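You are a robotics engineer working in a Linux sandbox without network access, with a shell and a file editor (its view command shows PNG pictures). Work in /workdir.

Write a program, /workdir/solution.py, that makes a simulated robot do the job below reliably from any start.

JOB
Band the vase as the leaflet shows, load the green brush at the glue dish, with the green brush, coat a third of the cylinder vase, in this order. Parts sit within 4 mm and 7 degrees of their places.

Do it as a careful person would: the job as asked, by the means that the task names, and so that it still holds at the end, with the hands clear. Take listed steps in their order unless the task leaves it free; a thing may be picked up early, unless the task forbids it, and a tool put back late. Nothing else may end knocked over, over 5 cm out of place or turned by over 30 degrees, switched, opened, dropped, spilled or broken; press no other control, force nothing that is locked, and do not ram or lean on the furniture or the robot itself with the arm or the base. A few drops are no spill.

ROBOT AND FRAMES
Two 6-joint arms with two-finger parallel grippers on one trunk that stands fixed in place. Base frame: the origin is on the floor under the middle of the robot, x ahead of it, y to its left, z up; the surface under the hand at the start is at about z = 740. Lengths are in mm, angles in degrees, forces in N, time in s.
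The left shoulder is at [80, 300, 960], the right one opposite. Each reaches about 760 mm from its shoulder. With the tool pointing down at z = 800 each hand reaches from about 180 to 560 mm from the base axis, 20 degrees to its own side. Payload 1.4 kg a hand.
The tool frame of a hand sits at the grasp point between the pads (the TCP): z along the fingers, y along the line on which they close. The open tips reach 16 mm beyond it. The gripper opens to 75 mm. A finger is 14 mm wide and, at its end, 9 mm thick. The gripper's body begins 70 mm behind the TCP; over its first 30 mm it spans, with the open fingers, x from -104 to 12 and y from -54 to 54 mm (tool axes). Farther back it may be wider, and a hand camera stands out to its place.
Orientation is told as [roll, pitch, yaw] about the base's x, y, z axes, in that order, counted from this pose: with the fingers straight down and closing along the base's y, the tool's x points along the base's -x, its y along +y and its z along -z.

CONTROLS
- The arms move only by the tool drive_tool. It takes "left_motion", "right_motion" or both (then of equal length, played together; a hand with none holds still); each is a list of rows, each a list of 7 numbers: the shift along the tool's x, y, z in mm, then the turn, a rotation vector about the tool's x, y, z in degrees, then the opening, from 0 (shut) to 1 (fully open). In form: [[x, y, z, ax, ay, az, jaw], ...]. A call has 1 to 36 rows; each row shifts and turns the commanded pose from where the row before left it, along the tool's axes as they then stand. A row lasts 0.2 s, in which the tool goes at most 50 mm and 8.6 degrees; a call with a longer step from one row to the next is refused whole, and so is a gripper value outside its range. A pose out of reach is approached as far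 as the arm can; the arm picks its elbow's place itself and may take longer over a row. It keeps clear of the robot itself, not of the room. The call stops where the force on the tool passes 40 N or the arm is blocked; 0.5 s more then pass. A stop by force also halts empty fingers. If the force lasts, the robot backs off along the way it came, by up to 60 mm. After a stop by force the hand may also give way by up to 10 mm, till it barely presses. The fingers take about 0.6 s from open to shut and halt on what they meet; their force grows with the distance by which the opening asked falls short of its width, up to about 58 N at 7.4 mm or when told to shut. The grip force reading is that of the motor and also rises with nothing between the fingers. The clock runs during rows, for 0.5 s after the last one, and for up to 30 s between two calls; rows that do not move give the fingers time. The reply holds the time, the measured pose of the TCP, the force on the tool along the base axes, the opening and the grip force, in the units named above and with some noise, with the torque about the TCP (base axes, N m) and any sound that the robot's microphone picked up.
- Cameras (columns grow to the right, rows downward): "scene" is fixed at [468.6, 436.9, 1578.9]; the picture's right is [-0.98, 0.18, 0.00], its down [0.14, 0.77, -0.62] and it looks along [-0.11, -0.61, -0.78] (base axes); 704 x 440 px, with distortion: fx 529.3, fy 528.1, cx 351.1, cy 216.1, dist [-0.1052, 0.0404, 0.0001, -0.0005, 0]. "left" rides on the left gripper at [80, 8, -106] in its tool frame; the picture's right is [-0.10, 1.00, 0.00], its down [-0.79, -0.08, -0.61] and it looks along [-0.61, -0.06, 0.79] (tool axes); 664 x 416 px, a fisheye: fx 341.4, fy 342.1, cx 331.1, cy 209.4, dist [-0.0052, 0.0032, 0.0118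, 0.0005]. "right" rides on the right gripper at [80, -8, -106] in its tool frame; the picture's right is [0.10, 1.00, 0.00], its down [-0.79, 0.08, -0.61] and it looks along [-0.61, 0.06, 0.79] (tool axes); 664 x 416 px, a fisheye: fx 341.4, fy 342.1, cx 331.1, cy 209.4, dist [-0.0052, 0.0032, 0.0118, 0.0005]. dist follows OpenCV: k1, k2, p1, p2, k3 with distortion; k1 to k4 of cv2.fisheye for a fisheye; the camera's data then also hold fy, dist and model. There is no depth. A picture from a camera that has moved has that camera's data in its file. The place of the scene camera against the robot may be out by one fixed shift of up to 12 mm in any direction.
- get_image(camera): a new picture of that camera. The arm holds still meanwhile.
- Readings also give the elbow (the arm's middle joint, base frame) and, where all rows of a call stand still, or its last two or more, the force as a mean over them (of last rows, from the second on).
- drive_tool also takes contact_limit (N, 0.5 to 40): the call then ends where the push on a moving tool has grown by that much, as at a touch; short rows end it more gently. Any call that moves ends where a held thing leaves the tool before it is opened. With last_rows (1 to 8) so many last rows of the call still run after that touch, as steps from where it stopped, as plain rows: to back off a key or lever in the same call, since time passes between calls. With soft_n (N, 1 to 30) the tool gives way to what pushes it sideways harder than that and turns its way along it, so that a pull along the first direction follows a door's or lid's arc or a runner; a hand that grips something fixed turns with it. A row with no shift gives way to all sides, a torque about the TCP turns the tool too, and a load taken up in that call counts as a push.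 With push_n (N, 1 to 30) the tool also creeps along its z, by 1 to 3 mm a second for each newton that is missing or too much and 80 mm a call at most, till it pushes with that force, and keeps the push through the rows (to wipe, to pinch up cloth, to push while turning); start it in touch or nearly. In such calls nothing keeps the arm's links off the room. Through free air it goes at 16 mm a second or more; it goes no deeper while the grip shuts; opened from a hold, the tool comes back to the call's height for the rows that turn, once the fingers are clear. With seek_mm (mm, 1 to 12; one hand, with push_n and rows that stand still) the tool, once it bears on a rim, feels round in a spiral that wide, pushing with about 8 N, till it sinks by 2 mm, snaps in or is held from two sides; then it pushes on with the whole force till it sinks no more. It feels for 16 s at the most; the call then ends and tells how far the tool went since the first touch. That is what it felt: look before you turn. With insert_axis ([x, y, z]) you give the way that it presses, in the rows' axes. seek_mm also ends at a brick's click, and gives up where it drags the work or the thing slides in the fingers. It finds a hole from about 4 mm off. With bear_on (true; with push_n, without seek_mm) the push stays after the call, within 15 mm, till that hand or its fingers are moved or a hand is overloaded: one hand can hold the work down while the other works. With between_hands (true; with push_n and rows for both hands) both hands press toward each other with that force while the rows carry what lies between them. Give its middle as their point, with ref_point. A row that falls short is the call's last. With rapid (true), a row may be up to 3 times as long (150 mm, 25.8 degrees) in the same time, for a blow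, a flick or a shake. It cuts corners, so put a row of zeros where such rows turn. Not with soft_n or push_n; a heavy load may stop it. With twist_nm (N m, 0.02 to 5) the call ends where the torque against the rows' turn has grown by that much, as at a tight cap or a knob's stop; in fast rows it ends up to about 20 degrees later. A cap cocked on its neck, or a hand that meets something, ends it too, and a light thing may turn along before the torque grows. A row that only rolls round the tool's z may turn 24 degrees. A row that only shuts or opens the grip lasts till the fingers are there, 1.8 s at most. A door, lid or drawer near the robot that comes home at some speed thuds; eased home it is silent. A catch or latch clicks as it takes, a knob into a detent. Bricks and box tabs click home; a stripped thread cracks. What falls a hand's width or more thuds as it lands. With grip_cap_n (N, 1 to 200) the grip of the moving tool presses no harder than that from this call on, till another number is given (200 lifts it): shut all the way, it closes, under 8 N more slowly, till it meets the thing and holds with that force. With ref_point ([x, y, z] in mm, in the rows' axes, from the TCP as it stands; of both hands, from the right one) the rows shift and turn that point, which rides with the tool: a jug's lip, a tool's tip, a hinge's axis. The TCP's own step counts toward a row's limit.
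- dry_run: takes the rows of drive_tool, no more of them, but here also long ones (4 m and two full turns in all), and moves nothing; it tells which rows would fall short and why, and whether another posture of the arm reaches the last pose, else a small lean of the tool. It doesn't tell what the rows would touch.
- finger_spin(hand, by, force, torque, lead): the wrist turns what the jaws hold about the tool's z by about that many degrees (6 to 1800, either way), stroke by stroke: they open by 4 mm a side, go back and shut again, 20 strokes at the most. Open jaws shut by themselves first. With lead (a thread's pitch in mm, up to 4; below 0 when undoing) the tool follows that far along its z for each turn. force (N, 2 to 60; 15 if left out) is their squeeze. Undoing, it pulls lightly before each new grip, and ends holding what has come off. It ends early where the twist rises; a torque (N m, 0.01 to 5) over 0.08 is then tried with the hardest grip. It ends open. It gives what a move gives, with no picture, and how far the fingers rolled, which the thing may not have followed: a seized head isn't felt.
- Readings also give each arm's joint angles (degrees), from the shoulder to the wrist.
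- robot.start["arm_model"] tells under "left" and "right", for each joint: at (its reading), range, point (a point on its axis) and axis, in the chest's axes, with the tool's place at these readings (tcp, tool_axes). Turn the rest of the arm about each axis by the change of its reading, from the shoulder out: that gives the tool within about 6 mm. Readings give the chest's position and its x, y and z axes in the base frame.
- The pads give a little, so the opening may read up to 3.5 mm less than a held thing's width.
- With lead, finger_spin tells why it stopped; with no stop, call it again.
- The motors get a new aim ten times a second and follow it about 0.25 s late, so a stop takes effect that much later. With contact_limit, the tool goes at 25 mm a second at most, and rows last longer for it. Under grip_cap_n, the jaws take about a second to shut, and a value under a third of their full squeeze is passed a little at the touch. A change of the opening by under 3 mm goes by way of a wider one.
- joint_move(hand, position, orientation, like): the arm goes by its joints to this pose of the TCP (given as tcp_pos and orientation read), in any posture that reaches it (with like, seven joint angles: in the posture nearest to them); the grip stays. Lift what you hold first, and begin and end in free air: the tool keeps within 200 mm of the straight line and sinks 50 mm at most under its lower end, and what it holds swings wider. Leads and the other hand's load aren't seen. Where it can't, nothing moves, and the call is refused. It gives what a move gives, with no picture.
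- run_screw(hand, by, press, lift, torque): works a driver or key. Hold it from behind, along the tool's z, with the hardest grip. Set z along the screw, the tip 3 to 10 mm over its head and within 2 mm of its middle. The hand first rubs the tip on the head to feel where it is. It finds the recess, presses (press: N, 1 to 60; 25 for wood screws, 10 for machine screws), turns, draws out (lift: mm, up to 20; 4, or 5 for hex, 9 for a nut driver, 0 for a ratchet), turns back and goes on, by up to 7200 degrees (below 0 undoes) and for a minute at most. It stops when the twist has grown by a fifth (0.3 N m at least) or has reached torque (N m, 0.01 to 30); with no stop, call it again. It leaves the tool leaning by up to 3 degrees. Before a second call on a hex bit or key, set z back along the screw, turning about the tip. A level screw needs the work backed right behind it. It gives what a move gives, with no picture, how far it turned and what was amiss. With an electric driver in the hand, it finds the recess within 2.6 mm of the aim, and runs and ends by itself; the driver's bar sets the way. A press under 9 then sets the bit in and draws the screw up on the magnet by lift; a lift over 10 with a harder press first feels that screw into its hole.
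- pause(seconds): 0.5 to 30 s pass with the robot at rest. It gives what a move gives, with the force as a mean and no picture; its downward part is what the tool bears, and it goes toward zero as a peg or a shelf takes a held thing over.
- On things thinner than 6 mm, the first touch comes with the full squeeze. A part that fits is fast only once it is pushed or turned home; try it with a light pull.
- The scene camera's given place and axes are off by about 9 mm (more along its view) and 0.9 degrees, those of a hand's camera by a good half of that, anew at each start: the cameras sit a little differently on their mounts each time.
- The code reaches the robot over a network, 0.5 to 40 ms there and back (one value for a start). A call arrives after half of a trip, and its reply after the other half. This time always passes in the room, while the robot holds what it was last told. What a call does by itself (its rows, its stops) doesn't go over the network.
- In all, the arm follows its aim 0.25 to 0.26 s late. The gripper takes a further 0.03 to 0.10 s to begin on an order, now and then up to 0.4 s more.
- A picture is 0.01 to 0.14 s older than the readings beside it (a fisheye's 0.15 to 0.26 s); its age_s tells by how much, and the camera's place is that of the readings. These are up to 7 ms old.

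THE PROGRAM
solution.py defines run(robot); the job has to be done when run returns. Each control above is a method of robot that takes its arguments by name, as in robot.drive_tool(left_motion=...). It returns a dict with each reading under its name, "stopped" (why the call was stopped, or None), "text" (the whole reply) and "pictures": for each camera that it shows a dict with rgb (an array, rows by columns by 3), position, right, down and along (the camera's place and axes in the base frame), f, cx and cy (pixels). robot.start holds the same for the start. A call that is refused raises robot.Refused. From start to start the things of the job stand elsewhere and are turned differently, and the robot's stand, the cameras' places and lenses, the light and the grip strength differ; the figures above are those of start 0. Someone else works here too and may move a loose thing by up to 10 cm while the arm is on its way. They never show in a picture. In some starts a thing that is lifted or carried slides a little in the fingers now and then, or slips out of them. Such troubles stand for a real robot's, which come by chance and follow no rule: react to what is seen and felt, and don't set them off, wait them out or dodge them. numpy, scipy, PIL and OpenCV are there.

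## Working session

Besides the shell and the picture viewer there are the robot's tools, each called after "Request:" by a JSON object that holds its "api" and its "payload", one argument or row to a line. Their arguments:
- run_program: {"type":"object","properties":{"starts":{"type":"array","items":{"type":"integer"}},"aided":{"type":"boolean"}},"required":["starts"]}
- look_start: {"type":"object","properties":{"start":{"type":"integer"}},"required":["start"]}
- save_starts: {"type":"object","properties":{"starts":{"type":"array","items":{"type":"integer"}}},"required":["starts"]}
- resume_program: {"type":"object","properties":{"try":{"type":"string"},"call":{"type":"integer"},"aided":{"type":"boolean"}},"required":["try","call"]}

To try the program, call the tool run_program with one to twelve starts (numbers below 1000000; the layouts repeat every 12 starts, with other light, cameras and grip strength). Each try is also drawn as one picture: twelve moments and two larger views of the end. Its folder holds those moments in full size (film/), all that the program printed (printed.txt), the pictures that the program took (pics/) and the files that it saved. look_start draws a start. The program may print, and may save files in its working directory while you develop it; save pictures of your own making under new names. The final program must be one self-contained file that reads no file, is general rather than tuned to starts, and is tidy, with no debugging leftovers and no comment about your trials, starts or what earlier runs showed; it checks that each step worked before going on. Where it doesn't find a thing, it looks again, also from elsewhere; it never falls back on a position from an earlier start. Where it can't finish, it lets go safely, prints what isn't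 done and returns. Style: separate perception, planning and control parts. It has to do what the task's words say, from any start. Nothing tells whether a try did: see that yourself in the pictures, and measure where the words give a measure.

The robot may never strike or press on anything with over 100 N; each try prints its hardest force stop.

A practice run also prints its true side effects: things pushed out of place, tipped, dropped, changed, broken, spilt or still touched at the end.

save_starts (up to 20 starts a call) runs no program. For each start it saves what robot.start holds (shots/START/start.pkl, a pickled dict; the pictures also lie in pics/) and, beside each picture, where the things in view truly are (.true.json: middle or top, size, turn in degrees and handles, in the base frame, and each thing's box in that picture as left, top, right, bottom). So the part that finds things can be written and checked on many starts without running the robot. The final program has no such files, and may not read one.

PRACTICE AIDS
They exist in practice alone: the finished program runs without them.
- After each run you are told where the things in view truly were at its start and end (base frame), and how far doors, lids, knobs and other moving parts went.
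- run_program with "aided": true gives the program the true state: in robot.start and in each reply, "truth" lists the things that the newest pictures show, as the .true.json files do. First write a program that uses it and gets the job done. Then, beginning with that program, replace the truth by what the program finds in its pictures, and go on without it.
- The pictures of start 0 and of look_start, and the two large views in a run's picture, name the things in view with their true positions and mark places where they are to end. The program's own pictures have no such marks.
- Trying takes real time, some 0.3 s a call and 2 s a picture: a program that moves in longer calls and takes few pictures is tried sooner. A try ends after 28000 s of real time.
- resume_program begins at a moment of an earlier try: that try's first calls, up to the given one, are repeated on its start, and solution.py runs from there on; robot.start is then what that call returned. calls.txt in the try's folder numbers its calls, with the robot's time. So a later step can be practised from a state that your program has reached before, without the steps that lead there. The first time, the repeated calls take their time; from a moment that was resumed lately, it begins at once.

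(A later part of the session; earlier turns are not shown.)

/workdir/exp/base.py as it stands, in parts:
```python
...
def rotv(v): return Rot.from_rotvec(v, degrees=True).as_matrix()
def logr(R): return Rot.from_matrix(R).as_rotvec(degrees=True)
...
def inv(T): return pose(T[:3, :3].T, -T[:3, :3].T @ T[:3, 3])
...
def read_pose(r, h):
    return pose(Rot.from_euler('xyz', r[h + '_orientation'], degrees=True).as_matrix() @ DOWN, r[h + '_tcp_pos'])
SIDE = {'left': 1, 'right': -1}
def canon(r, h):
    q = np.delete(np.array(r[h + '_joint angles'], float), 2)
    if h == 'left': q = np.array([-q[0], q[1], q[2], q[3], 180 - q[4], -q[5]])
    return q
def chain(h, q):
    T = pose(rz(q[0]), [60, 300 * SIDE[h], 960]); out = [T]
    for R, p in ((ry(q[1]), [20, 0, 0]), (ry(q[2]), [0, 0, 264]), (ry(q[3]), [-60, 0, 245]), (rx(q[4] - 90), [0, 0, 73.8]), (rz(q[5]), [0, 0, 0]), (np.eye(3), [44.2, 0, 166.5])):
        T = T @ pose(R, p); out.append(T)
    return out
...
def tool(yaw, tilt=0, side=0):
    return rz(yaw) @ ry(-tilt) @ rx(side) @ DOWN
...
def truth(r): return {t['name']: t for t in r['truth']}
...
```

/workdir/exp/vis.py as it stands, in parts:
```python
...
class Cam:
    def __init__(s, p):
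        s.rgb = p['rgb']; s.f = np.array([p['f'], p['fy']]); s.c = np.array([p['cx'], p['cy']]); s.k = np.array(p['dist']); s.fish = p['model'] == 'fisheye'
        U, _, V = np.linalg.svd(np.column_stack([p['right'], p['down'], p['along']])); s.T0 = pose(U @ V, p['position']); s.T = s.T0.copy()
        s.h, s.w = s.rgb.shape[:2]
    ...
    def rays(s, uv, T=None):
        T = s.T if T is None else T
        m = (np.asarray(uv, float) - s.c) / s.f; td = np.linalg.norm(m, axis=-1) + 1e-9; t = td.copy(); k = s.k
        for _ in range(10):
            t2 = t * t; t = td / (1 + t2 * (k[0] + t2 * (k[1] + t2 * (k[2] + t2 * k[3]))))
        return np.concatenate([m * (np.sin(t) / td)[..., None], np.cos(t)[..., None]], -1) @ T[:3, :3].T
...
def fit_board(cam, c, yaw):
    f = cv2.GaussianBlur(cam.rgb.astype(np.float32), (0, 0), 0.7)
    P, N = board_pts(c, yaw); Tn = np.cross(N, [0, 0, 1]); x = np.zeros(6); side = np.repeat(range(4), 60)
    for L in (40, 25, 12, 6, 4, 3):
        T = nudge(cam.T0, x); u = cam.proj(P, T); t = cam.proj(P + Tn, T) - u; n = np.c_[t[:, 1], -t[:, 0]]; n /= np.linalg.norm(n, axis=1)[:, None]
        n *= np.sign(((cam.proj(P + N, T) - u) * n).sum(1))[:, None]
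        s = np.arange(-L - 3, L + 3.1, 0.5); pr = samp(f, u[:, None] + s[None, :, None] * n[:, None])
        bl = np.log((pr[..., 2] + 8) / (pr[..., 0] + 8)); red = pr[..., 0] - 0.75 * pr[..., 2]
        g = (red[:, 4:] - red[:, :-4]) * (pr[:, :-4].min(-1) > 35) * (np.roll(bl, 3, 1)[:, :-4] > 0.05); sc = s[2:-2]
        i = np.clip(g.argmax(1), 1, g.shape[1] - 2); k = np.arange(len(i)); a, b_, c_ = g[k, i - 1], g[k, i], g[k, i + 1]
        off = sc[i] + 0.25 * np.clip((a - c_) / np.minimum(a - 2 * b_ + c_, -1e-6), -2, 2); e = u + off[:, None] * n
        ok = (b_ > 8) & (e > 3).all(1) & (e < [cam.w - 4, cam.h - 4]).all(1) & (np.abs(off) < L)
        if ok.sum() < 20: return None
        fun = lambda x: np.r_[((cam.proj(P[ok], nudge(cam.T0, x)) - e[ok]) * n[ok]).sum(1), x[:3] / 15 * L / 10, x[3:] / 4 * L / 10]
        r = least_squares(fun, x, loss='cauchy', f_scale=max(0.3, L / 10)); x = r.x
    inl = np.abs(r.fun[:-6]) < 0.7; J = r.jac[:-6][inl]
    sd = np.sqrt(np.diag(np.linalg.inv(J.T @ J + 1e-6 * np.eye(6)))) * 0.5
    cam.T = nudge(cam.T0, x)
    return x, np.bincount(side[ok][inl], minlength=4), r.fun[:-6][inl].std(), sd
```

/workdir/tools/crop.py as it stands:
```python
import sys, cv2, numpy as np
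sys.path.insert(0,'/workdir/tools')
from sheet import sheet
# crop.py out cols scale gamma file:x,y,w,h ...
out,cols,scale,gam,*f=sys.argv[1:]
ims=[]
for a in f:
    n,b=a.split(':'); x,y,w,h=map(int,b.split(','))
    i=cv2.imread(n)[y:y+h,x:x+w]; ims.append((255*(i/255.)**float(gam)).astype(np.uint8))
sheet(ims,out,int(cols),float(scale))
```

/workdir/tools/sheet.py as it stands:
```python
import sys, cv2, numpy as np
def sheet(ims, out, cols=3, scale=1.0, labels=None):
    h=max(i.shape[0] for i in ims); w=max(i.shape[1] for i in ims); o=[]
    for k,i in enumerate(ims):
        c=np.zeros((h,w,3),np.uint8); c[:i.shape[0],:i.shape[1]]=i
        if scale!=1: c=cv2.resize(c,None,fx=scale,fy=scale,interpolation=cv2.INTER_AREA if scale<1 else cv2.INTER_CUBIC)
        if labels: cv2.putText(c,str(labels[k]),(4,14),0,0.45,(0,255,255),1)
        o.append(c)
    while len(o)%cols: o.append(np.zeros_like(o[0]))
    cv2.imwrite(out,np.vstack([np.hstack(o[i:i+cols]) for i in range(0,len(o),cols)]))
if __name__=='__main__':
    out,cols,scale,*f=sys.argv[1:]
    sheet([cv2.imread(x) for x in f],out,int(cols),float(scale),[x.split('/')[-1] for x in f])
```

```bash
cd /workdir
sed -i 's/    return x, np.bincount(side\[ok\]\[inl\], minlength=4), r.fun\[:-6\]\[inl\].std(), sd/    cam.obs = (P[ok][inl], e[ok][inl], n[ok][inl]); cam.info = J.T @ J\n    return x, np.bincount(side[ok][inl], minlength=4), r.fun[:-6][inl].std(), sd/' exp/vis.py
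cat > exp/a2.py <<'EOF'
import sys; sys.path.insert(0,'/workdir/exp')
from vis import *
np.set_printoptions(precision=2,suppress=True,linewidth=200)
D=pickle.load(open(sys.argv[1]+'/log.pkl','rb')); B=truth(D['start'])['vase project board']
out=[]; prevq={h:canon(D['start'],h) for h in SIDE}; sgn={h:np.zeros(6) for h in SIDE}
for k,e in enumerate(D['log']):
    if e['kind']=='move':
        for h in SIDE:
            q=canon(e,h); d=q-prevq[h]; sgn[h]=np.clip(sgn[h]+d/0.5,-1,1); prevq[h]=q
    if e['kind']!='pic' or e['cam']=='scene': continue
    h=e['cam']; cam=Cam(e['pictures'][h]); r=fit_board(cam,B['centre'],B['yaw']); q=canon(e['state'],h)
    if r and (r[1]>8).sum()>=3 and r[3][:3].max()<3:
        out.append(dict(h=h,q=q,T0=cam.T0,T=cam.T,info=cam.info,sgn=sgn[h].copy(),x=r[0],k=k,sd=r[3]))
pickle.dump(out,open(sys.argv[1]+'/poses.pkl','wb')); print(len(out))
EOF
python3 exp/a2.py runs/007_start7
cat > exp/a3.py <<'EOF'
import sys; sys.path.insert(0,'/workdir/exp')
from vis import *
np.set_printoptions(precision=2,suppress=True,linewidth=200)
O=pickle.load(open(sys.argv[1]+'/poses.pkl','rb'))
AX=[2,1,1,1,0,2]
def grav(h,q):
    F=chain(h,q); com=[(1,[0,0,132],1.0),(2,[-50,0,130],0.9),(3,[20,0,50],0.45),(4,[0,0,30],0.35),(5,[0,0,70],0.55)]
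    tau=np.zeros(6)
    for j in range(6):
        a=F[j][:3,AX[j]]
        for l,c,m in com:
            if l>=j: tau[j]+=a@np.cross(F[l][:3,:3]@c+F[l][:3,3]-F[j][:3,3],[0,0,-9.81*m])/1000
    return tau
def jac(h,q,p):
    F=chain(h,q); J=np.zeros((6,6))
    for j in range(6):
        a=F[j][:3,AX[j]]; J[:3,j]=np.cross(a,p-F[j][:3,3])*np.pi/180; J[3:,j]=a
    return J
def rigid(R,c,p):
    J=np.zeros((6,6)); J[:3,:3]=R; J[3:,3:]=R
    for i in range(3): J[:3,3+i]=np.cross(R[:,i],p-c)*np.pi/180
    return J
def design(o,parts):
    h,q,p=o['h'],o['q'],o['T0'][:3,3]; J=jac(h,q,p); t=grav(h,q); F=chain(h,q)
    c={'off':(J,3),'mount':(rigid(F[-1][:3,:3],p,p),np.array([4,4,4,.5,.5,.5])),'board':(rigid(np.eye(3),np.array([445,-14,748.]),p),np.array([.5,.5,.5,.1,.1,.3])),
       'base':(rigid(np.eye(3),F[0][:3,3],p),np.array([5,5,5,1,1,1])),
       'flex':(J*t,2),'dir':(J*o['sgn'],1),'gsign':(J*np.tanh(t/0.05),1),'gain':(J*(q-[0,30,90,50,90,0])/57,1),
       'sin':(np.c_[J*np.sin(np.radians(q)),J*np.cos(np.radians(q))],2),'sin2':(np.c_[J*np.sin(2*np.radians(q)),J*np.cos(2*np.radians(q))],1)}
    return np.hstack([c[k][0] for k in parts]),np.concatenate([np.broadcast_to(c[k][1],c[k][0].shape[1]) for k in parts])
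for h in SIDE:
    S=[o for o in O if o['h']==h]
    for parts in (['off','board'],['off','mount','board'],['off','mount','board','base'],['off','mount','board','flex'],['off','mount','board','dir'],['off','mount','board','gsign'],['off','mount','board','gain'],['off','mount','board','sin'],['off','mount','board','flex','dir','gsign'],['off','mount','board','flex','dir','gsign','sin','base']):
        A=[];y=[]
        for o in S:
            C=np.linalg.inv(o['info'])*0.5**2+np.diag([.3,.3,.3,.05,.05,.05])**2; W=np.linalg.cholesky(np.linalg.inv(C)).T
            M,sig=design(o,parts); A.append(W@M); y.append(W@o['x'])
        A=np.vstack(A); y=np.concatenate(y); p=np.linalg.solve(A.T@A+np.diag(1/sig**2),A.T@y)
        res=np.array([o['x']-design(o,parts)[0]@p for o in S])
        print(h,len(S),parts,'chi %.2f'%(A@p-y).std(),res.std(0))
        if len(parts) in (6,) or len(parts)==3: print(p.reshape(-1,6))
EOF
python3 exp/a3.py runs/007_start7
```

```text
57
left 24 ['off', 'board'] chi 2.83 [3.   2.57 3.17 0.44 0.39 0.29]
left 24 ['off', 'mount', 'board'] chi 2.34 [2.37 2.89 3.07 0.43 0.34 0.3 ]
[[-0.51 -0.04  0.35 -2.17  0.45  1.5 ]
 [-1.19 -1.32 -4.3  -0.07 -0.13  0.16]
 [-5.62  4.39 -0.05  0.02 -0.5   0.47]]
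left 24 ['off', 'mount', 'board', 'base'] chi 2.22 [2.44 2.86 2.75 0.45 0.34 0.29]
left 24 ['off', 'mount', 'board', 'flex'] chi 2.08 [2.83 3.2  2.96 0.42 0.36 0.32]
left 24 ['off', 'mount', 'board', 'dir'] chi 1.80 [2.24 2.92 2.95 0.36 0.31 0.2 ]
left 24 ['off', 'mount', 'board', 'gsign'] chi 2.29 [2.41 2.85 3.04 0.41 0.31 0.3 ]
left 24 ['off', 'mount', 'board', 'gain'] chi 1.99 [2.74 3.41 3.07 0.4  0.35 0.32]
left 24 ['off', 'mount', 'board', 'sin'] chi 1.91 [2.81 3.31 3.09 0.41 0.34 0.31]
left 24 ['off', 'mount', 'board', 'flex', 'dir', 'gsign'] chi 1.63 [2.61 3.22 2.92 0.37 0.33 0.23]
[[-0.43 -1.59  1.57 -1.69  0.47  1.66]
 [-0.44 -0.81 -1.58  0.03 -0.13  0.08]
 [-3.4   2.57 -0.01 -0.07 -0.58  0.49]
 [ 0.    0.12 -0.24  0.64  1.66 -0.  ]
 [-0.04  0.02  0.04 -0.06 -0.08 -0.23]
 [ 0.   -0.18  0.17  0.05 -0.06 -0.  ]]
left 24 ['off', 'mount', 'board', 'flex', 'dir', 'gsign', 'sin', 'base'] chi 1.24 [2.36 2.99 2.09 0.36 0.24 0.22]
right 33 ['off', 'board'] chi 10.16 [ 7.42  8.31 10.25  0.75  0.78  0.4 ]
right 33 ['off', 'mount', 'board'] chi 8.23 [6.4  4.82 8.94 0.68 0.75 0.45]
[[  0.42   1.07  -0.24   0.01   0.85  -3.3 ]
 [  8.61  -3.37 -12.64  -0.41  -0.3   -0.1 ]
 [  0.28   0.34   2.08  -0.7    0.29  -0.31]]
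right 33 ['off', 'mount', 'board', 'base'] chi 8.22 [6.47 4.76 8.95 0.68 0.75 0.45]
right 33 ['off', 'mount', 'board', 'flex'] chi 8.18 [6.47 4.89 8.92 0.69 0.75 0.46]
right 33 ['off', 'mount', 'board', 'dir'] chi 8.01 [6.67 4.77 8.84 0.69 0.79 0.44]
right 33 ['off', 'mount', 'board', 'gsign'] chi 8.22 [6.42 4.83 8.94 0.69 0.75 0.46]
right 33 ['off', 'mount', 'board', 'gain'] chi 8.00 [6.43 4.91 8.81 0.65 0.72 0.43]
right 33 ['off', 'mount', 'board', 'sin'] chi 7.90 [6.19 4.48 8.76 0.67 0.7  0.44]
right 33 ['off', 'mount', 'board', 'flex', 'dir', 'gsign'] chi 7.94 [6.81 4.72 8.88 0.72 0.83 0.45]
[[ 0.22  1.42 -1.19  0.17  0.53 -3.45]
 [ 8.89 -3.66 -9.67 -0.4  -0.33 -0.04]
 [-3.02 -2.13  4.13 -0.85  0.24 -0.26]
 [ 0.    0.02  0.01  0.68 -0.09  0.  ]
 [-0.21 -0.07  0.42  0.5  -0.12 -0.07]
 [ 0.    0.16 -0.13 -0.06  0.13  0.  ]]
right 33 ['off', 'mount', 'board', 'flex', 'dir', 'gsign', 'sin', 'base'] chi 7.07 [6.09 4.99 7.98 0.73 0.71 0.5 ]
```

```bash
cd /workdir; P=runs/007_start7/pics; python3 tools/crop.py viz/a.png 3 1 0.55 $P/308_left.png:0,0,664,416 $P/311_left.png:0,0,664,416 $P/313_left.png:0,0,664,416 $P/315_right.png:0,0,664,416 $P/319_right.png:0,0,664,416 $P/323_right.png:0,0,664,416
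```

```text
(no output)
```

View /workdir/viz/a.png

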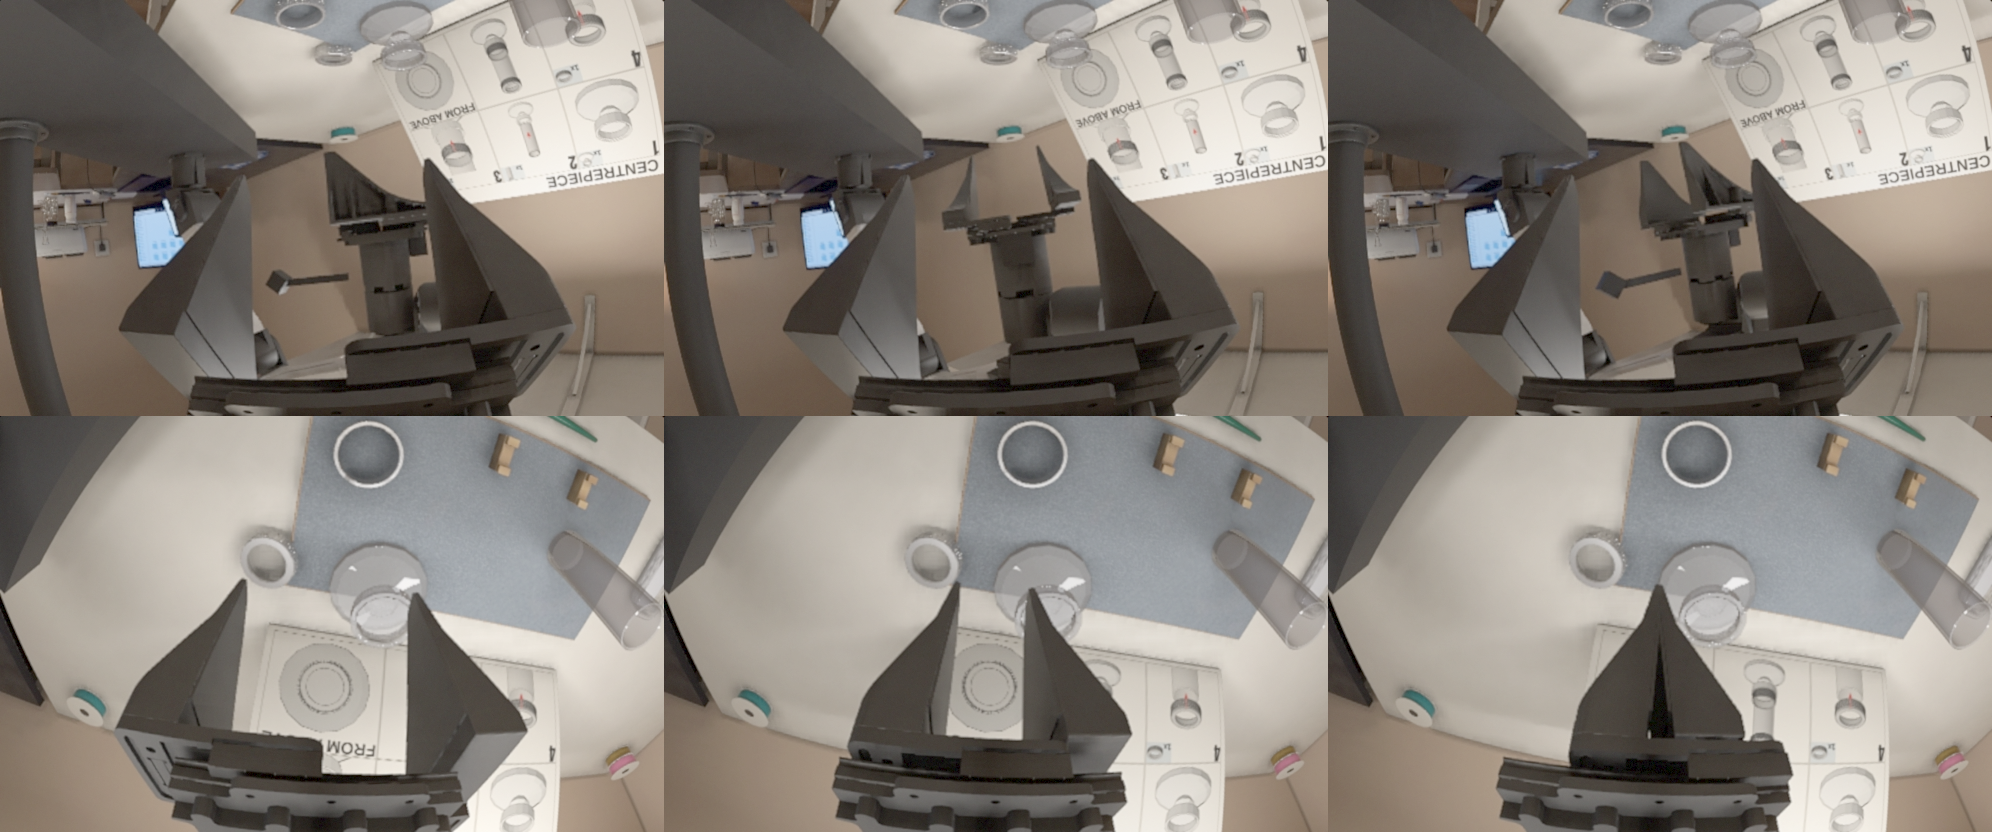

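```bash
cd /workdir; cat > tools/grid.py <<'EOF'
import sys, cv2, numpy as np
sys.path.insert(0,'/workdir/tools')
from sheet import sheet
out,cols,scale,gam,*f=sys.argv[1:]; s=int(scale)
ims=[]
for a in f:
    n,b=a.split(':'); x,y,w,h=map(int,b.split(','))
    i=cv2.imread(n)[y:y+h,x:x+w]; i=cv2.resize((255*(i/255.)**float(gam)).astype(np.uint8),None,fx=s,fy=s,interpolation=cv2.INTER_CUBIC)
    for gx in range((x//20+1)*20,x+w,20):
        for gy in range((y//20+1)*20,y+h,20): cv2.circle(i,(int((gx-x+.5)*s),int((gy-y+.5)*s)),1,(0,0,255),-1)
        if gx%40==0: cv2.putText(i,str(gx),(int((gx-x+.5)*s)-12,12),0,0.4,(255,0,0),1)
    for gy in range((y//20+1)*20,y+h,20): cv2.putText(i,str(gy),(0,int((gy-y+.5)*s)+4),0,0.4,(255,0,0),1)
    ims.append(i)
sheet(ims,out,int(cols),1)
EOF
P=runs/007_start7/pics; python3 tools/grid.py viz/a.png 1 3 0.5 $P/315_right.png:100,150,440,266 $P/319_right.png:100,150,440,266
python3 - <<'EOF'
import pickle
D=pickle.load(open('/workdir/runs/007_start7/log.pkl','rb'))
for e in D['log'][-13:]:
    if e['kind']=='pic': print(e['cam'],e['state']['right_opening'],e['state']['right_finger_force'])
EOF
```

```text
left 74.8 0.0
right 74.8 0.1
right 52.9 0.0
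right 29.8 0.1
right 11.1 0.0
right 0.0 40.8
left 0.0 40.8
scene 0.0 40.8
```

View /workdir/viz/a.png

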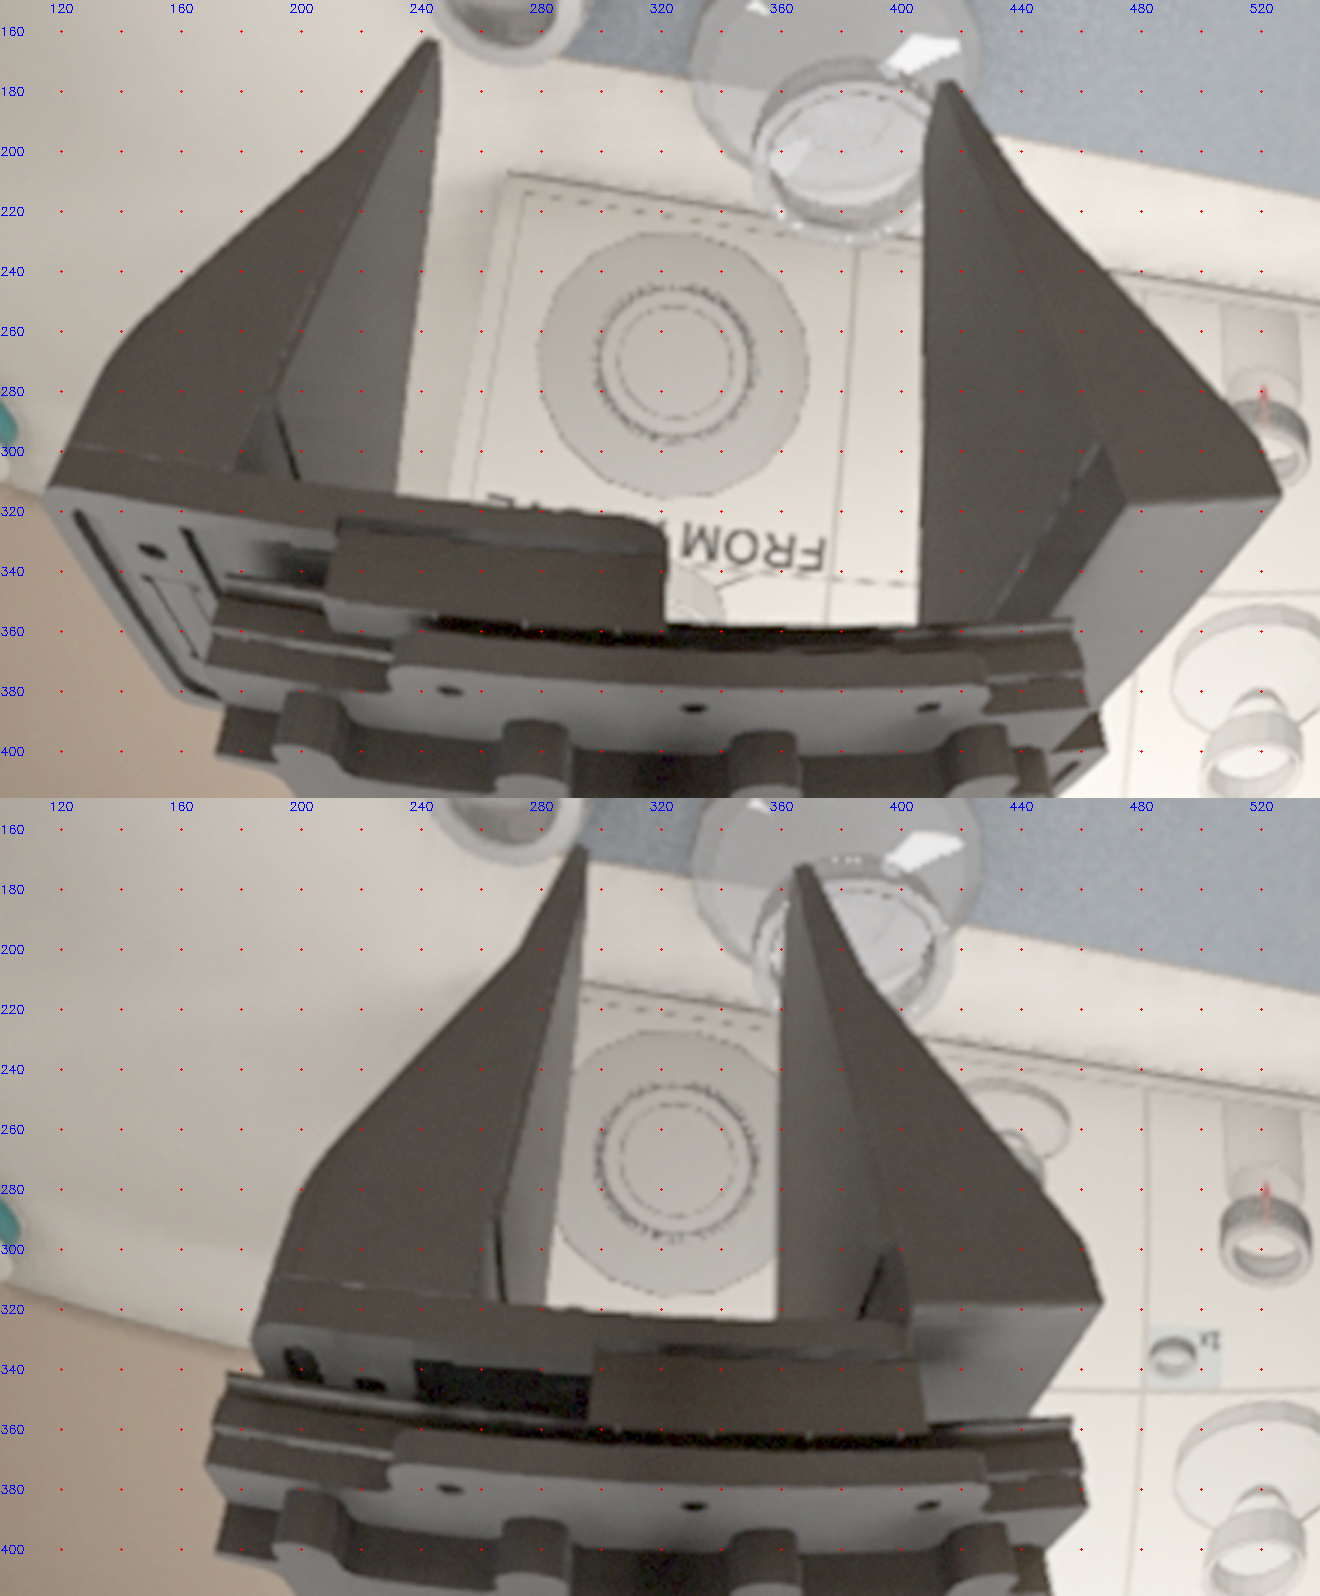

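```bash
cd /workdir; cat > exp/a4.py <<'EOF'
import sys; sys.path.insert(0,'/workdir/exp')
from vis import *
np.set_printoptions(precision=2,suppress=True,linewidth=200)
for h in SIDE:
    M=[]
    for i in range(32):
        s=pickle.load(open(f'shots/{i}/start.pkl','rb')); c=Cam(s['pictures'][h]); m=inv(read_pose(s,h))@c.T0; M.append(np.r_[m[:3,3],logr(m[:3,:3]),c.f,c.c,c.k*100])
    M=np.array(M); print(h,M.mean(0),M.std(0)); print(rotv(M.mean(0)[3:6]).T.round(4).tolist())
D=pickle.load(open('/workdir/runs/007_start7/log.pkl','rb'))
e=[e for e in D['log'] if e['kind']=='pic' and e['cam']=='right'][-1]; c=Cam(e['pictures']['right']); m=inv(read_pose(e['state'],'right'))@c.T0
def tri(a,b,s):
    da,db=c.rays(a,m),c.rays(b,m); sh=np.array([0,s*22.5,0])
    t=np.linalg.lstsq(np.c_[da,-db],sh,rcond=None)[0]; return m[:3,3]+da*t[0]-[0,s*37.4,0], np.linalg.norm(da*t[0]-db*t[1]-sh)
for n,a,b,s in [('tip',(243.5,162.5),(293.5,165.5),-1),('k1',(213,198),(273,200),-1),('k2',(137,266),(203,275),-1),('base',(115,312),(183,330),-1),('basetop',(121,299),(187,310),-1),('barend',(320,328),(403,330),-1),('notch',(191,283),(265,288),-1),
  ('tip',(415,176.5),(367.5,172),1),('k1',(441,213),(388,210),1),('k2',(517,294),(460,298),1),('base',(526.5,314),(467,318),1),('inner',(475,318),(404,319),1),('notch',(466,298),(395,299),1)]: print(n,s,*tri(a,b,s))
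for uv in [(246,170),(245,195),(240,235),(232,313)]:
    d=c.rays(uv,m); print(uv,m[:3,3]+d*(-37.4-m[1,3])/d[1])
for uv in [(411,180),(408,200),(407,260),(406,355)]:
    d=c.rays(uv,m); print(uv,m[:3,3]+d*(37.4-m[1,3])/d[1])
EOF
python3 exp/a4.py
```

```text
left [  79.56    7.75 -107.65  -28.44  -31.35   91.77  341.4   342.1   331.1   209.4    -0.52    0.32    1.18    0.05] [0.65 0.53 0.41 0.07 0.07 0.06 0.   0.   0.   0.   0.   0.   0.   0.  ]
[[-0.0975, 0.9952, -0.0001], [-0.7871, -0.0771, -0.6119], [-0.609, -0.0596, 0.7909]]
right [  79.46   -7.74 -106.64  -30.58  -27.71   81.11  341.4   342.1   331.1   209.4    -0.52    0.32    1.18    0.05] [0.42 0.4  0.16 0.06 0.05 0.06 0.   0.   0.   0.   0.   0.   0.   0.  ]
[[0.0973, 0.9953, -0.0003], [-0.787, 0.0767, -0.6121], [-0.6092, 0.0598, 0.7908]]
tip -1 [ 2.25 -2.39 22.6 ] 0.2016108008418769
k1 -1 [ 5.53 -7.06 -9.31] 0.932789949043867
k2 -1 [  3.5  -23.66 -44.03] 0.024360040545838218
base -1 [  0.47 -25.74 -60.12] 1.467022316507504
basetop -1 [ -1.14 -26.86 -54.17] 0.09578124496796873
barend -1 [  2.67  33.77 -57.88] 0.14966232720894077
notch -1 [  1.57  -4.79 -46.11] 0.9371018509250624
tip 1 [ 1.26  1.07 24.55] 0.07906665346367434
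k1 1 [ 1.05  7.04 -1.58] 0.5069341671823758
k2 1 [  1.42  25.36 -44.02] 1.011619259718754
base 1 [  2.45  24.85 -53.28] 0.37254999851342485
inner 1 [  2.71   4.78 -54.  ] 0.03376472143363193
notch 1 [  5.07   2.33 -48.17] 0.5034477135507055
(246, 170) [  2.11 -37.4   16.71]
(245, 195) [ -7.96 -37.4   12.28]
(240, 235) [-18.59 -37.4   -1.97]
(232, 313) [-37.3 -37.4 -29.1]
(411, 180) [-1.55 37.4  25.69]
(408, 200) [-10.68  37.4   22.22]
(407, 260) [-28.53  37.4   -0.01]
(406, 355) [-50.77  37.4  -37.09]
```

```bash
cd /workdir; cat > src/00_head.py <<'EOF'
"""Band the vase as the leaflet shows, load the green brush with glue and coat a third of the vase.

Parts of this file: geometry, the robot's body, perception, planning, control, and the job.
Lengths are in mm and angles in degrees; a pose is a 4 x 4 matrix in the base frame.
"""
import itertools
import math
from dataclasses import dataclass, field

import cv2
import numpy as np
from scipy.ndimage import maximum_filter
from scipy.spatial.transform import Rotation

EOF
cat > src/10_geometry.py <<'EOF'

# ======================================================================================
# Geometry
# ======================================================================================

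X, Y, Z = np.eye(3)
RAD = math.pi / 180


def unit(v):
    v = np.asarray(v, float)
    return v / np.maximum(np.linalg.norm(v, axis=-1, keepdims=True), 1e-9)


def length(v):
    return float(np.linalg.norm(v))


def turn(vector):
    """Rotation matrix of a rotation vector."""
    return cv2.Rodrigues(np.asarray(vector, float) * RAD)[0]


def turn_vector(rotation):
    return Rotation.from_matrix(rotation).as_rotvec(degrees=True)


def turn_between(a, b):
    """Rotation vector of the shortest turn that takes direction a to direction b."""
    return unit(np.cross(a, b)) * angle_between(a, b)


def angle_between(a, b):
    return math.degrees(math.atan2(length(np.cross(a, b)), float(np.dot(a, b))))


def heading(v):
    return math.degrees(math.atan2(v[1], v[0]))


def direction(yaw):
    return np.array([math.cos(yaw * RAD), math.sin(yaw * RAD), 0.0])


def wrap(angle):
    return (angle + 180) % 360 - 180


def pose(rotation=np.eye(3), position=(0, 0, 0)):
    matrix = np.eye(4)
    matrix[:3, :3] = rotation
    matrix[:3, 3] = position
    return matrix


def flat_pose(x, y, z, yaw=0.0):
    return pose(turn(yaw * Z), (x, y, z))


def inverse(frame):
    return pose(frame[:3, :3].T, -frame[:3, :3].T @ frame[:3, 3])


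def carry(frame, points):
    """Points given in a frame, in the frame's parent."""
    return np.asarray(points, float) @ frame[:3, :3].T + frame[:3, 3]


def local(frame, points):
    """Points given in a frame's parent, in the frame."""
    return (np.asarray(points, float) - frame[:3, 3]) @ frame[:3, :3]


def shifted(frame, shift):
    return pose(frame[:3, :3], frame[:3, 3] + shift)


def nudged(frame, step):
    """A frame shifted by step[:3] and turned about its own origin by step[3:], in parent axes."""
    return pose(turn(step[3:]) @ frame[:3, :3], frame[:3, 3] + step[:3])


def difference(frame, origin):
    """The step that nudges origin to frame."""
    return np.r_[frame[:3, 3] - origin[:3, 3], turn_vector(frame[:3, :3] @ origin[:3, :3].T)]


def transport(source, target):
    """Matrix that restates a small rigid step about one point as a step about another."""
    matrix = np.eye(6)
    matrix[:3, 3:] = np.cross(np.eye(3), np.asarray(target) - source).T * RAD
    return matrix


def blend(a, b, share):
    return nudged(a, difference(b, a) * share)


def tilt_of(frame):
    return angle_between(frame[:3, 2], Z)

EOF
cat > src/30_view.py <<'EOF'

# ======================================================================================
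# Perception: pictures and outlines
# ======================================================================================

OPPONENT = np.array([[0.33, 0.45, 0.22], [-0.9, 0.0, 0.9], [-0.5, 1.0, -0.5]], np.float32)


class View:
    """One picture, with its camera's lens and pose and the gradients that outlines are matched to."""

    def __init__(self, picture):
        left, _, right = np.linalg.svd(np.column_stack([picture["right"], picture["down"], picture["along"]]))
        self.given = pose(left @ right, picture["position"])
        self.pose = self.given
        self.focal = np.array([picture["f"], picture.get("fy", picture["f"])])
        self.centre = np.array([picture["cx"], picture["cy"]])
        self.lens = np.r_[picture.get("dist", []), np.zeros(5)]
        self.fisheye = picture.get("model") == "fisheye"
        rgb = np.asarray(picture["rgb"], np.float32)
        self.height, self.width = rgb.shape[:2]
        brightness = rgb.min(axis=2)
        low, high = np.percentile(brightness, [75, 95])
        white = np.maximum(np.median(rgb[(brightness >= low) & (brightness <= high)], axis=0), 20)
        self.rgb = cv2.GaussianBlur(rgb / white, (0, 0), 0.5)
        self.colour = self.rgb @ OPPONENT.T
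        self.colour[..., 1:] = cv2.GaussianBlur(self.colour[..., 1:], (0, 0), 0.9)
        gain = 1 / (8 * np.sqrt(np.maximum(cv2.blur(self.colour[..., 0], (7, 7)), 0.15)))[..., None]
        self.dx = cv2.Sobel(self.colour, cv2.CV_32F, 1, 0) * gain
        self.dy = cv2.Sobel(self.colour, cv2.CV_32F, 0, 1) * gain
        self.free = np.zeros((self.height, self.width), np.uint8)
        self.free[2:-2, 2:-2] = 1

    @property
    def eye(self):
        return self.pose[:3, 3]

    def project(self, points):
        """Pixels of points in the base frame; points out of the lens's field go far outside."""
        p = local(self.pose, points)
        across = np.hypot(p[..., 0], p[..., 1]) + 1e-9
        angle = np.arctan2(across, p[..., 2])
        k = self.lens
        if self.fisheye:
            a = np.minimum(angle, 1.35) ** 2
            plane = p[..., :2] * (angle * (1 + a * (k[0] + a * (k[1] + a * (k[2] + a * k[3])))) / across)[..., None]
        else:
            plane = p[..., :2] * (np.tan(np.minimum(angle, 1.1)) / across)[..., None]
            x, y = plane[..., 0], plane[..., 1]
            r = x * x + y * y
            skew = np.stack([2 * k[2] * x * y + k[3] * (r + 2 * x * x), k[2] * (r + 2 * y * y) + 2 * k[3] * x * y], -1)
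            r = np.minimum(r, 1.0)
            plane = plane * (1 + r * (k[0] + r * (k[1] + r * k[4])))[..., None] + skew
        return plane * self.focal + self.centre

    def rays(self, pixels):
        """Unit directions, in the base frame, in which these pixels look."""
        plane = (np.asarray(pixels, float) - self.centre) / self.focal
        bent = np.linalg.norm(plane, axis=-1) + 1e-9
        true, k = bent, self.lens
        for _ in range(8):
            a = true * true
            true = bent / (1 + a * (k[0] + a * (k[1] + (a * (k[2] + a * k[3]) if self.fisheye else a * k[4]))))
        angle = true if self.fisheye else np.arctan(true)
        ray = np.concatenate([plane * (np.sin(angle) / bent)[..., None], np.cos(angle)[..., None]], -1)
        return ray @ self.pose[:3, :3].T

    def on_level(self, pixels, z):
        rays = self.rays(pixels)
        return self.eye + rays * ((z - self.eye[2]) / np.minimum(rays[..., 2], -1e-3))[..., None]

    def sample(self, image, pixels, smooth=True):
        """Values of an image of this view at pixels of any shape; zero outside of it."""
        flat = np.asarray(pixels, np.float32).reshape(-1, 2)
        count = len(flat)
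        grid = np.zeros((count // 1024 + 1, 1024, 2), np.float32)
        grid.reshape(-1, 2)[:count] = flat
        values = cv2.remap(image, grid, None, cv2.INTER_LINEAR if smooth else cv2.INTER_NEAREST)
        return values.reshape(grid.size // 2, -1)[:count].reshape(np.shape(pixels)[:-1] + image.shape[2:])

    def sees(self, points):
        return self.sample(self.free, self.project(points), smooth=False) > 0

    def hide(self, points, margin=2):
        """Mark what a convex body covers as not to be looked at."""
        pixels = np.clip(self.project(points), -2000, 2000)
        hull = cv2.convexHull(np.round(pixels).astype(np.int32))
        cv2.fillConvexPoly(self.free, hull, 0)
        cv2.polylines(self.free, [hull], True, 0, 2 * margin + 1)

    def edge_strength(self, pixels, normals, polarity):
        """How much of an edge lies across the normals; polarity +1 asks for brighter beyond it."""
        dx, dy = self.sample(self.dx, pixels), self.sample(self.dy, pixels)
        nx, ny = normals[..., :1].astype(np.float32), normals[..., 1:].astype(np.float32)
        across, along = dx * nx + dy * ny, dy * nx - dx * ny
        strength = np.sqrt(np.einsum("...k,...k", across, across)) - 0.7 * np.sqrt(np.einsum("...k,...k", along, along))
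        return np.maximum(strength, 0) * (polarity * across[..., 0] >= 0) * self.sample(self.free, pixels, smooth=False)


@dataclass
class Outline:
    """Points on a thing's visible edges, in its own frame.

    Seen from the camera, polarity +1 means brighter on the side that `outward` points to.
    `contrast` is the edge strength from which an edge counts as half sure."""
    points: np.ndarray
    tangents: np.ndarray
    outward: np.ndarray
    polarity: np.ndarray
    contrast: np.ndarray

    @staticmethod
    def of(points, tangents, outward, polarity=0, contrast=0.015, keep=True):
        count = len(points)
        parts = [np.broadcast_to(v, (count, 3)) for v in (points, tangents, outward)]
        parts += [np.broadcast_to(v, count) for v in (polarity, contrast)]
        return Outline(*(part[np.broadcast_to(keep, count)] for part in parts))

    @staticmethod
    def line(a, b, count, outward, **style):
        share = (np.arange(count)[:, None] + 0.5) / count
        a, b = np.asarray(a, float), np.asarray(b, float)
        return Outline.of(a + (b - a) * share, unit(b - a), outward, **style)

    @staticmethod
    def join(outlines):
        return Outline(*(np.concatenate(parts) for parts in zip(*(vars(o).values() for o in outlines))))

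    def only(self, keep):
        return Outline(*(part[keep] for part in vars(self).values()))

    def in_view(self, view, frame):
        """The points' places, their pixels, and the picture's outward normals there."""
        points = carry(frame, self.points)
        pixels = view.project(points)
        along = unit(view.project(points + 0.5 * self.tangents @ frame[:3, :3].T) - pixels)
        normals = np.stack([along[:, 1], -along[:, 0]], axis=1)
        beyond = view.project(points + 0.5 * self.outward @ frame[:3, :3].T) - pixels
        return points, pixels, normals * np.where((beyond * normals).sum(1) < 0, -1, 1)[:, None]


@dataclass
class Match:
    """A pose fitted to pictures: `support` is the share of the seen outline that met an edge."""
    pose: np.ndarray
    support: float = 0.0
    seen: int = 0
    information: np.ndarray = field(default_factory=lambda: np.zeros((6, 6)))


def edges_near(view, outline, frame, covariance, peaks=5):
    """For each outline point: its pixel shift per step of the frame, and the edges along its normal."""
    points, pixels, normals = outline.in_view(view, frame)
    slope = np.stack([((view.project(points + 0.2 * axis) - pixels) * normals).sum(1) for axis in (X, Y, Z)], 1) / 0.2
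    jacobian = np.c_[slope, np.cross(points - frame[:3, 3], slope) * RAD]
    visible = view.sample(view.free, pixels, smooth=False) > 0
    jacobian, pixels, normals, outline = jacobian[visible], pixels[visible], normals[visible], outline.only(visible)
    if not visible.any():
        return jacobian, np.zeros((0, peaks)), np.zeros((0, peaks))
    reach = np.clip(2.5 * np.sqrt(np.einsum("ni,ij,nj->n", jacobian, covariance, jacobian)) + 2, 3, 60)
    offsets = np.arange(-math.ceil(reach.max()), math.ceil(reach.max()) + 0.5)
    probes = pixels[:, None] + offsets[:, None] * normals[:, None]
    tangents = normals[:, None, ::-1] * [1, -1]
    profile = sum(view.edge_strength(probes + side * tangents, normals[:, None], outline.polarity[:, None])
                  for side in (-1, 0, 1)) / 3
    before, here, after = profile[:, :-2], profile[:, 1:-1], profile[:, 2:]
    places = offsets[1:-1] + 0.5 * (before - after) / np.minimum(before - 2 * here + after, -1e-9)
    crest = (here >= before) & (here > after) & (np.abs(offsets[1:-1]) <= reach[:, None])
    sureness = crest * here ** 2 / (here ** 2 + outline.contrast[:, None] ** 2)
    best = np.argsort(-sureness, axis=1)[:, :peaks]
    sureness = np.take_along_axis(sureness, best, 1)
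    return jacobian, np.where(sureness > 0, np.take_along_axis(places, best, 1), 0), sureness


def best_step(jacobian, places, sureness, mean, covariance, tries):
    """The step, near `mean`, that lays most outline points on edges. Also gives each point's weight."""
    precision = np.linalg.inv(covariance)
    draws = np.random.default_rng(0).standard_normal((tries, 6)) @ np.linalg.cholesky(covariance).T
    steps = np.vstack([np.zeros(6), mean, mean + draws])
    spread = float(np.sqrt(np.einsum("ni,ij,nj->n", jacobian, covariance, jacobian).mean()))
    widths = np.geomspace(max(spread / 3, 1.0) if tries else 1.0, 0.6, 7)
    for width, kept in zip(widths, (60, 30, 15, 8, 4, 2, 1)):
        for _ in range(2):
            gaps = places - (steps @ jacobian.T)[..., None]
            votes = sureness * np.exp(-0.5 * np.minimum((gaps / width) ** 2, 40))
            pick = votes.argmax(2)[..., None]
            weights = np.take_along_axis(votes, pick, 2)[..., 0]
            cost = 0.5 * np.einsum("ki,ij,kj->k", steps - mean, precision, steps - mean)
            order = np.argsort(cost - weights.sum(1))[:kept]
            weights, aims = weights[order], places[np.arange(len(places)), pick[order, :, 0]]
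            normal = np.einsum("kn,ni,nj->kij", weights / width ** 2, jacobian, jacobian, optimize=True) + precision
            right = (weights * aims / width ** 2) @ jacobian + precision @ mean
            steps = np.linalg.solve(normal, right[..., None])[..., 0]
    return steps[0], weights[0]


def align(views, shape, guess, spread, tries=300):
    """Fit a shape's pose to the edges in some views.

    shape(eye) gives the Outline as seen from a point in the shape's frame. spread is the guess's
    uncertainty: six standard deviations or their covariance."""
    covariance = np.diag(np.square(spread)) if np.ndim(spread) == 1 else spread
    covariance = covariance + 1e-6 * np.eye(6)
    match = Match(guess)
    for scale, draws in ((1.0, tries), (0.1, tries // 3), (0.0, 0)):
        frame = match.pose
        found = [edges_near(v, shape(local(frame, v.eye)), frame, covariance * scale) for v in views]
        jacobian, places, sureness = (np.concatenate(part) for part in zip(*found))
        if len(jacobian) < 8:
            return Match(guess)
        step, weights = best_step(jacobian, places, sureness, difference(guess, frame), covariance, draws)
        match = Match(nudged(frame, step), float(weights.mean()), len(weights), (jacobian.T * weights) @ jacobian)
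    return match

EOF
cat > tools/dev.py <<'EOF'
import glob, pickle, json, sys, time, os
for f in sorted(glob.glob('/workdir/src/*.py')): exec(compile(open(f).read(), f, 'exec'))
sys.path.insert(0, '/workdir/tools')
from sheet import sheet
np.set_printoptions(precision=2, suppress=True, linewidth=200)
def load_start(i): return pickle.load(open(f'/workdir/shots/{i}/start.pkl', 'rb'))
def start_truth(i):
    th = {}
    for c in ['scene', 'left', 'right']:
        for k in range(i % 12, 32, 12):
            for t in json.load(open(f'/workdir/shots/{k}/pics/000_{c}.true.json'))['things']: th[t['name']] = t
    return th
def canvas(view, s=2, gamma=0.8, mask=False):
    im = (255 * np.clip(view.rgb / 1.15, 0, 1) ** gamma).astype(np.uint8)[..., ::-1].copy()
    if mask: im[view.free == 0] = (im[view.free == 0] * [1, 0.6, 1]).astype(np.uint8) + np.uint8([0, 0, 0])
    return cv2.resize(im, None, fx=s, fy=s, interpolation=cv2.INTER_CUBIC)
def dots(im, px, s=2, col=(0, 0, 255), r=1):
    for u in px:
        if abs(u).max() < 3000: cv2.circle(im, tuple(np.round(((u + 0.5) * s - 0.5) * 8).astype(int)), int(r * 8), col, -1, cv2.LINE_AA, 3)
def draw(im, view, shape, frame, s=2, col=(0, 0, 255), r=1):
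    P = carry(frame, shape(local(frame, view.eye)).points); dots(im, view.project(P)[view.sees(P)], s, col, r)
def around(im, view, point, s=2, size=90):
    u = np.round(view.project(point) * s).astype(int); p = cv2.copyMakeBorder(im, size * s, size * s, size * s, size * s, 0)
    u = np.clip(u, 0, [im.shape[1], im.shape[0]]); return p[u[1]:u[1] + 2 * size * s, u[0]:u[0] + 2 * size * s]
EOF
cat > exp/f1.py <<'EOF'
exec(open('/workdir/tools/dev.py').read())
sys.path.insert(0,'/workdir/exp'); import base
from scipy.optimize import least_squares
def mount(h):
    s=base.SIDE[h]; return pose(np.array([[-s*0.0974,0.9952,0],[-0.7871,-s*0.0769,-0.612],[-0.6091,-s*0.0597,0.7908]]).T,[79.5,s*7.75,-107.1])
V=[]
for i in range(32):
    s=load_start(i)
    for h in ('left','right'): V.append((h,View(s['pictures'][h]),s[h+'_opening']))
D=pickle.load(open('/workdir/runs/007_start7/log.pkl','rb'))
extra=[('right',View(e['pictures']['right']),e['state']['right_opening']) for e in D['log'][-13:] if e['kind']=='pic' and e['cam']=='right']
# outer: x0, (y,z)*4 ; inner (x,z)*4 ; bar z ; plate (x,z)
p=np.array([2, 2,22, 7,-5, 23.5,-43, 25.5,-54,  -2,22, -9,17, -25,-8, -45,-35, -54, 8,-70.])
def shape_of(p,o):
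    parts=[]
    for s in (-1,1):
        O=[[p[0],s*(o/2+p[1+2*k]),p[2+2*k]] for k in range(4)]; I=[[p[9+2*k],s*o/2,p[10+2*k]] for k in range(4)]
        for a,b,n in zip(O,O[1:],(12,24,5)): parts.append(Outline.line(a,b,n,s*Y,polarity=1,contrast=0.04))
        if o>20:
            for a,b,n in zip(I,I[1:],(4,12,12)): parts.append(Outline.line(a,b,n,-s*Y,polarity=1,contrast=0.04))
        parts.append(Outline.line([p[0],s*(o/2+0.3),p[2]+.3],[p[0],s*(o/2+1.7),p[2]+.3],3,Z,polarity=1,contrast=0.04))
    if o>60:
        parts.append(Outline.line([p[0],-o/2+20,p[17]],[p[0],-o/2+30,p[17]],8,Z,polarity=1,contrast=0.04))
        parts.append(Outline.line([p[18],0,p[19]],[p[18],12,p[19]],8,Z,polarity=1,contrast=0.04))
    return Outline.join(parts)
G=[[v] for v in V]+[extra]
F=[pose() for g in G]
for g in G:
    for h,v,o in g: v.pose=mount(h)
for it in range(6):
    H=np.zeros((len(p),len(p))); bb=np.zeros(len(p)); sup=[]
    for k,g in enumerate(G):
        h,v,o=g[0]; c=v.eye; T=transport(c,np.zeros(3)); cov=T@np.diag(np.square([4,3,4,.5,.5,.5]))@T.T
        m=align([v],lambda e:shape_of(p,o),pose(),cov,200); F[k]=m.pose; sup.append(m.support)
        A=[];y=[]
        for h,v,o in g:
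            out=shape_of(p,o); pts,px,nr=out.in_view(v,F[k]); vis=v.sees(pts)
            J,pl,su=edges_near(v,out,F[k],np.diag([1,1,1,0,0,0.])*(1.5 if it<3 else .2)); vote=su*np.exp(-.5*(pl/(3 if it<3 else 1))**2); j=vote.argmax(1); w=np.sqrt(vote.max(1)); r=pl[np.arange(len(j)),j]
            Jp=np.stack([((v.project(carry(F[k],shape_of(p+0.1*e,o).points))-px)*nr).sum(1)[vis]/0.1 for e in np.eye(len(p))],1)
            A.append(np.c_[Jp,J]*w[:,None]); y.append(r*w)
        A=np.vstack(A); y=np.concatenate(y); N=A.T@A/.4**2; b=A.T@y/.4**2; n=len(p); P=np.linalg.inv(cov); N[n:,n:]+=P; b[n:]-=P@difference(F[k],pose())
        K=N[:n,n:]@np.linalg.inv(N[n:,n:]); H+=N[:n,:n]-K@N[n:,:n]; bb+=b[:n]-K@b[n:]
    p=p+np.linalg.solve(H+np.eye(len(p))*3,bb); print(it,np.percentile(sup,[0,10,50]),p)
E=np.array([difference(inverse(f)@g[0][1].pose,g[0][1].pose) for f,g in zip(F,G)])
Ec=np.array([np.r_[e[:3]@g[0][1].pose[:3,:3],e[3:]@g[0][1].pose[:3,:3]] for e,g in zip(E,G)])
print(E.mean(0),Ec.std(0),np.abs(Ec).max(0),E[-1],E[15]); print(E[0:-1:2].mean(0),E[1:-1:2].mean(0))
ims=[]
for k in (0,9,15,21):
    h,v,o=G[k][0]; im=canvas(v,2,0.5); draw(im,v,lambda e:shape_of(p,o),F[k]); ims.append(im[280:,200:1150])
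sheet(ims,'viz/a.png',2,0.8)
EOF
time python3 exp/f1.py
```

```text
0 [0.27 0.49 0.53] [  4.86   2.01  18.89   6.68  -7.65  21.7  -44.33  23.44 -54.31   0.42  18.59  -7.62  19.17 -28.95  -8.23 -45.84 -34.49 -53.54  10.19 -68.78]
1 [0.33 0.66 0.7 ] [  5.12   2.24  17.55   6.72  -9.06  21.8  -46.41  22.82 -54.35   0.45  19.04  -7.44  18.73 -26.14  -5.23 -45.67 -34.7  -54.71  11.83 -70.56]
2 [0.36 0.68 0.74] [  5.06   2.28  16.91   6.75  -9.83  21.85 -47.45  22.73 -54.31   0.46  18.43  -7.19  18.08 -23.67  -2.2  -45.43 -34.97 -55.52  14.28 -72.7 ]
3 [0.38 0.68 0.74] [  5.42   2.24  16.1    6.72 -10.54  21.82 -48.06  22.43 -54.33   0.49  17.86  -6.6   17.47 -21.4   -0.05 -44.92 -35.39 -56.17  15.12 -73.57]
4 [0.37 0.68 0.75] [  5.78   2.21  15.53   6.7  -11.06  21.83 -48.58  22.2  -54.33   0.51  17.35  -5.99  17.07 -19.67   1.53 -44.5  -35.75 -56.63  15.97 -74.29]
5 [0.39 0.68 0.76] [  6.2    2.21  15.19   6.69 -11.39  21.82 -48.89  22.15 -54.32   0.53  17.    -5.36  16.8  -18.55   2.22 -44.09 -36.09 -56.95  16.84 -74.81]
[-2.84 -0.33  1.86 -0.07  0.61 -0.03] [2.87 3.12 5.7  0.3  0.4  0.31] [ 6.29  8.04 15.36  1.25  0.93  0.66] [-0.   -0.2  -5.82 -0.28  0.98 -0.07] [-0.15 -0.87 -5.66 -0.41  1.01 -0.3 ]
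[-3.39  0.52  1.25 -0.02  0.57  0.24] [-2.37 -1.19  2.7  -0.12  0.63 -0.3 ]
real	1m0.532s
user	0m57.948s
sys	0m2.161s
```

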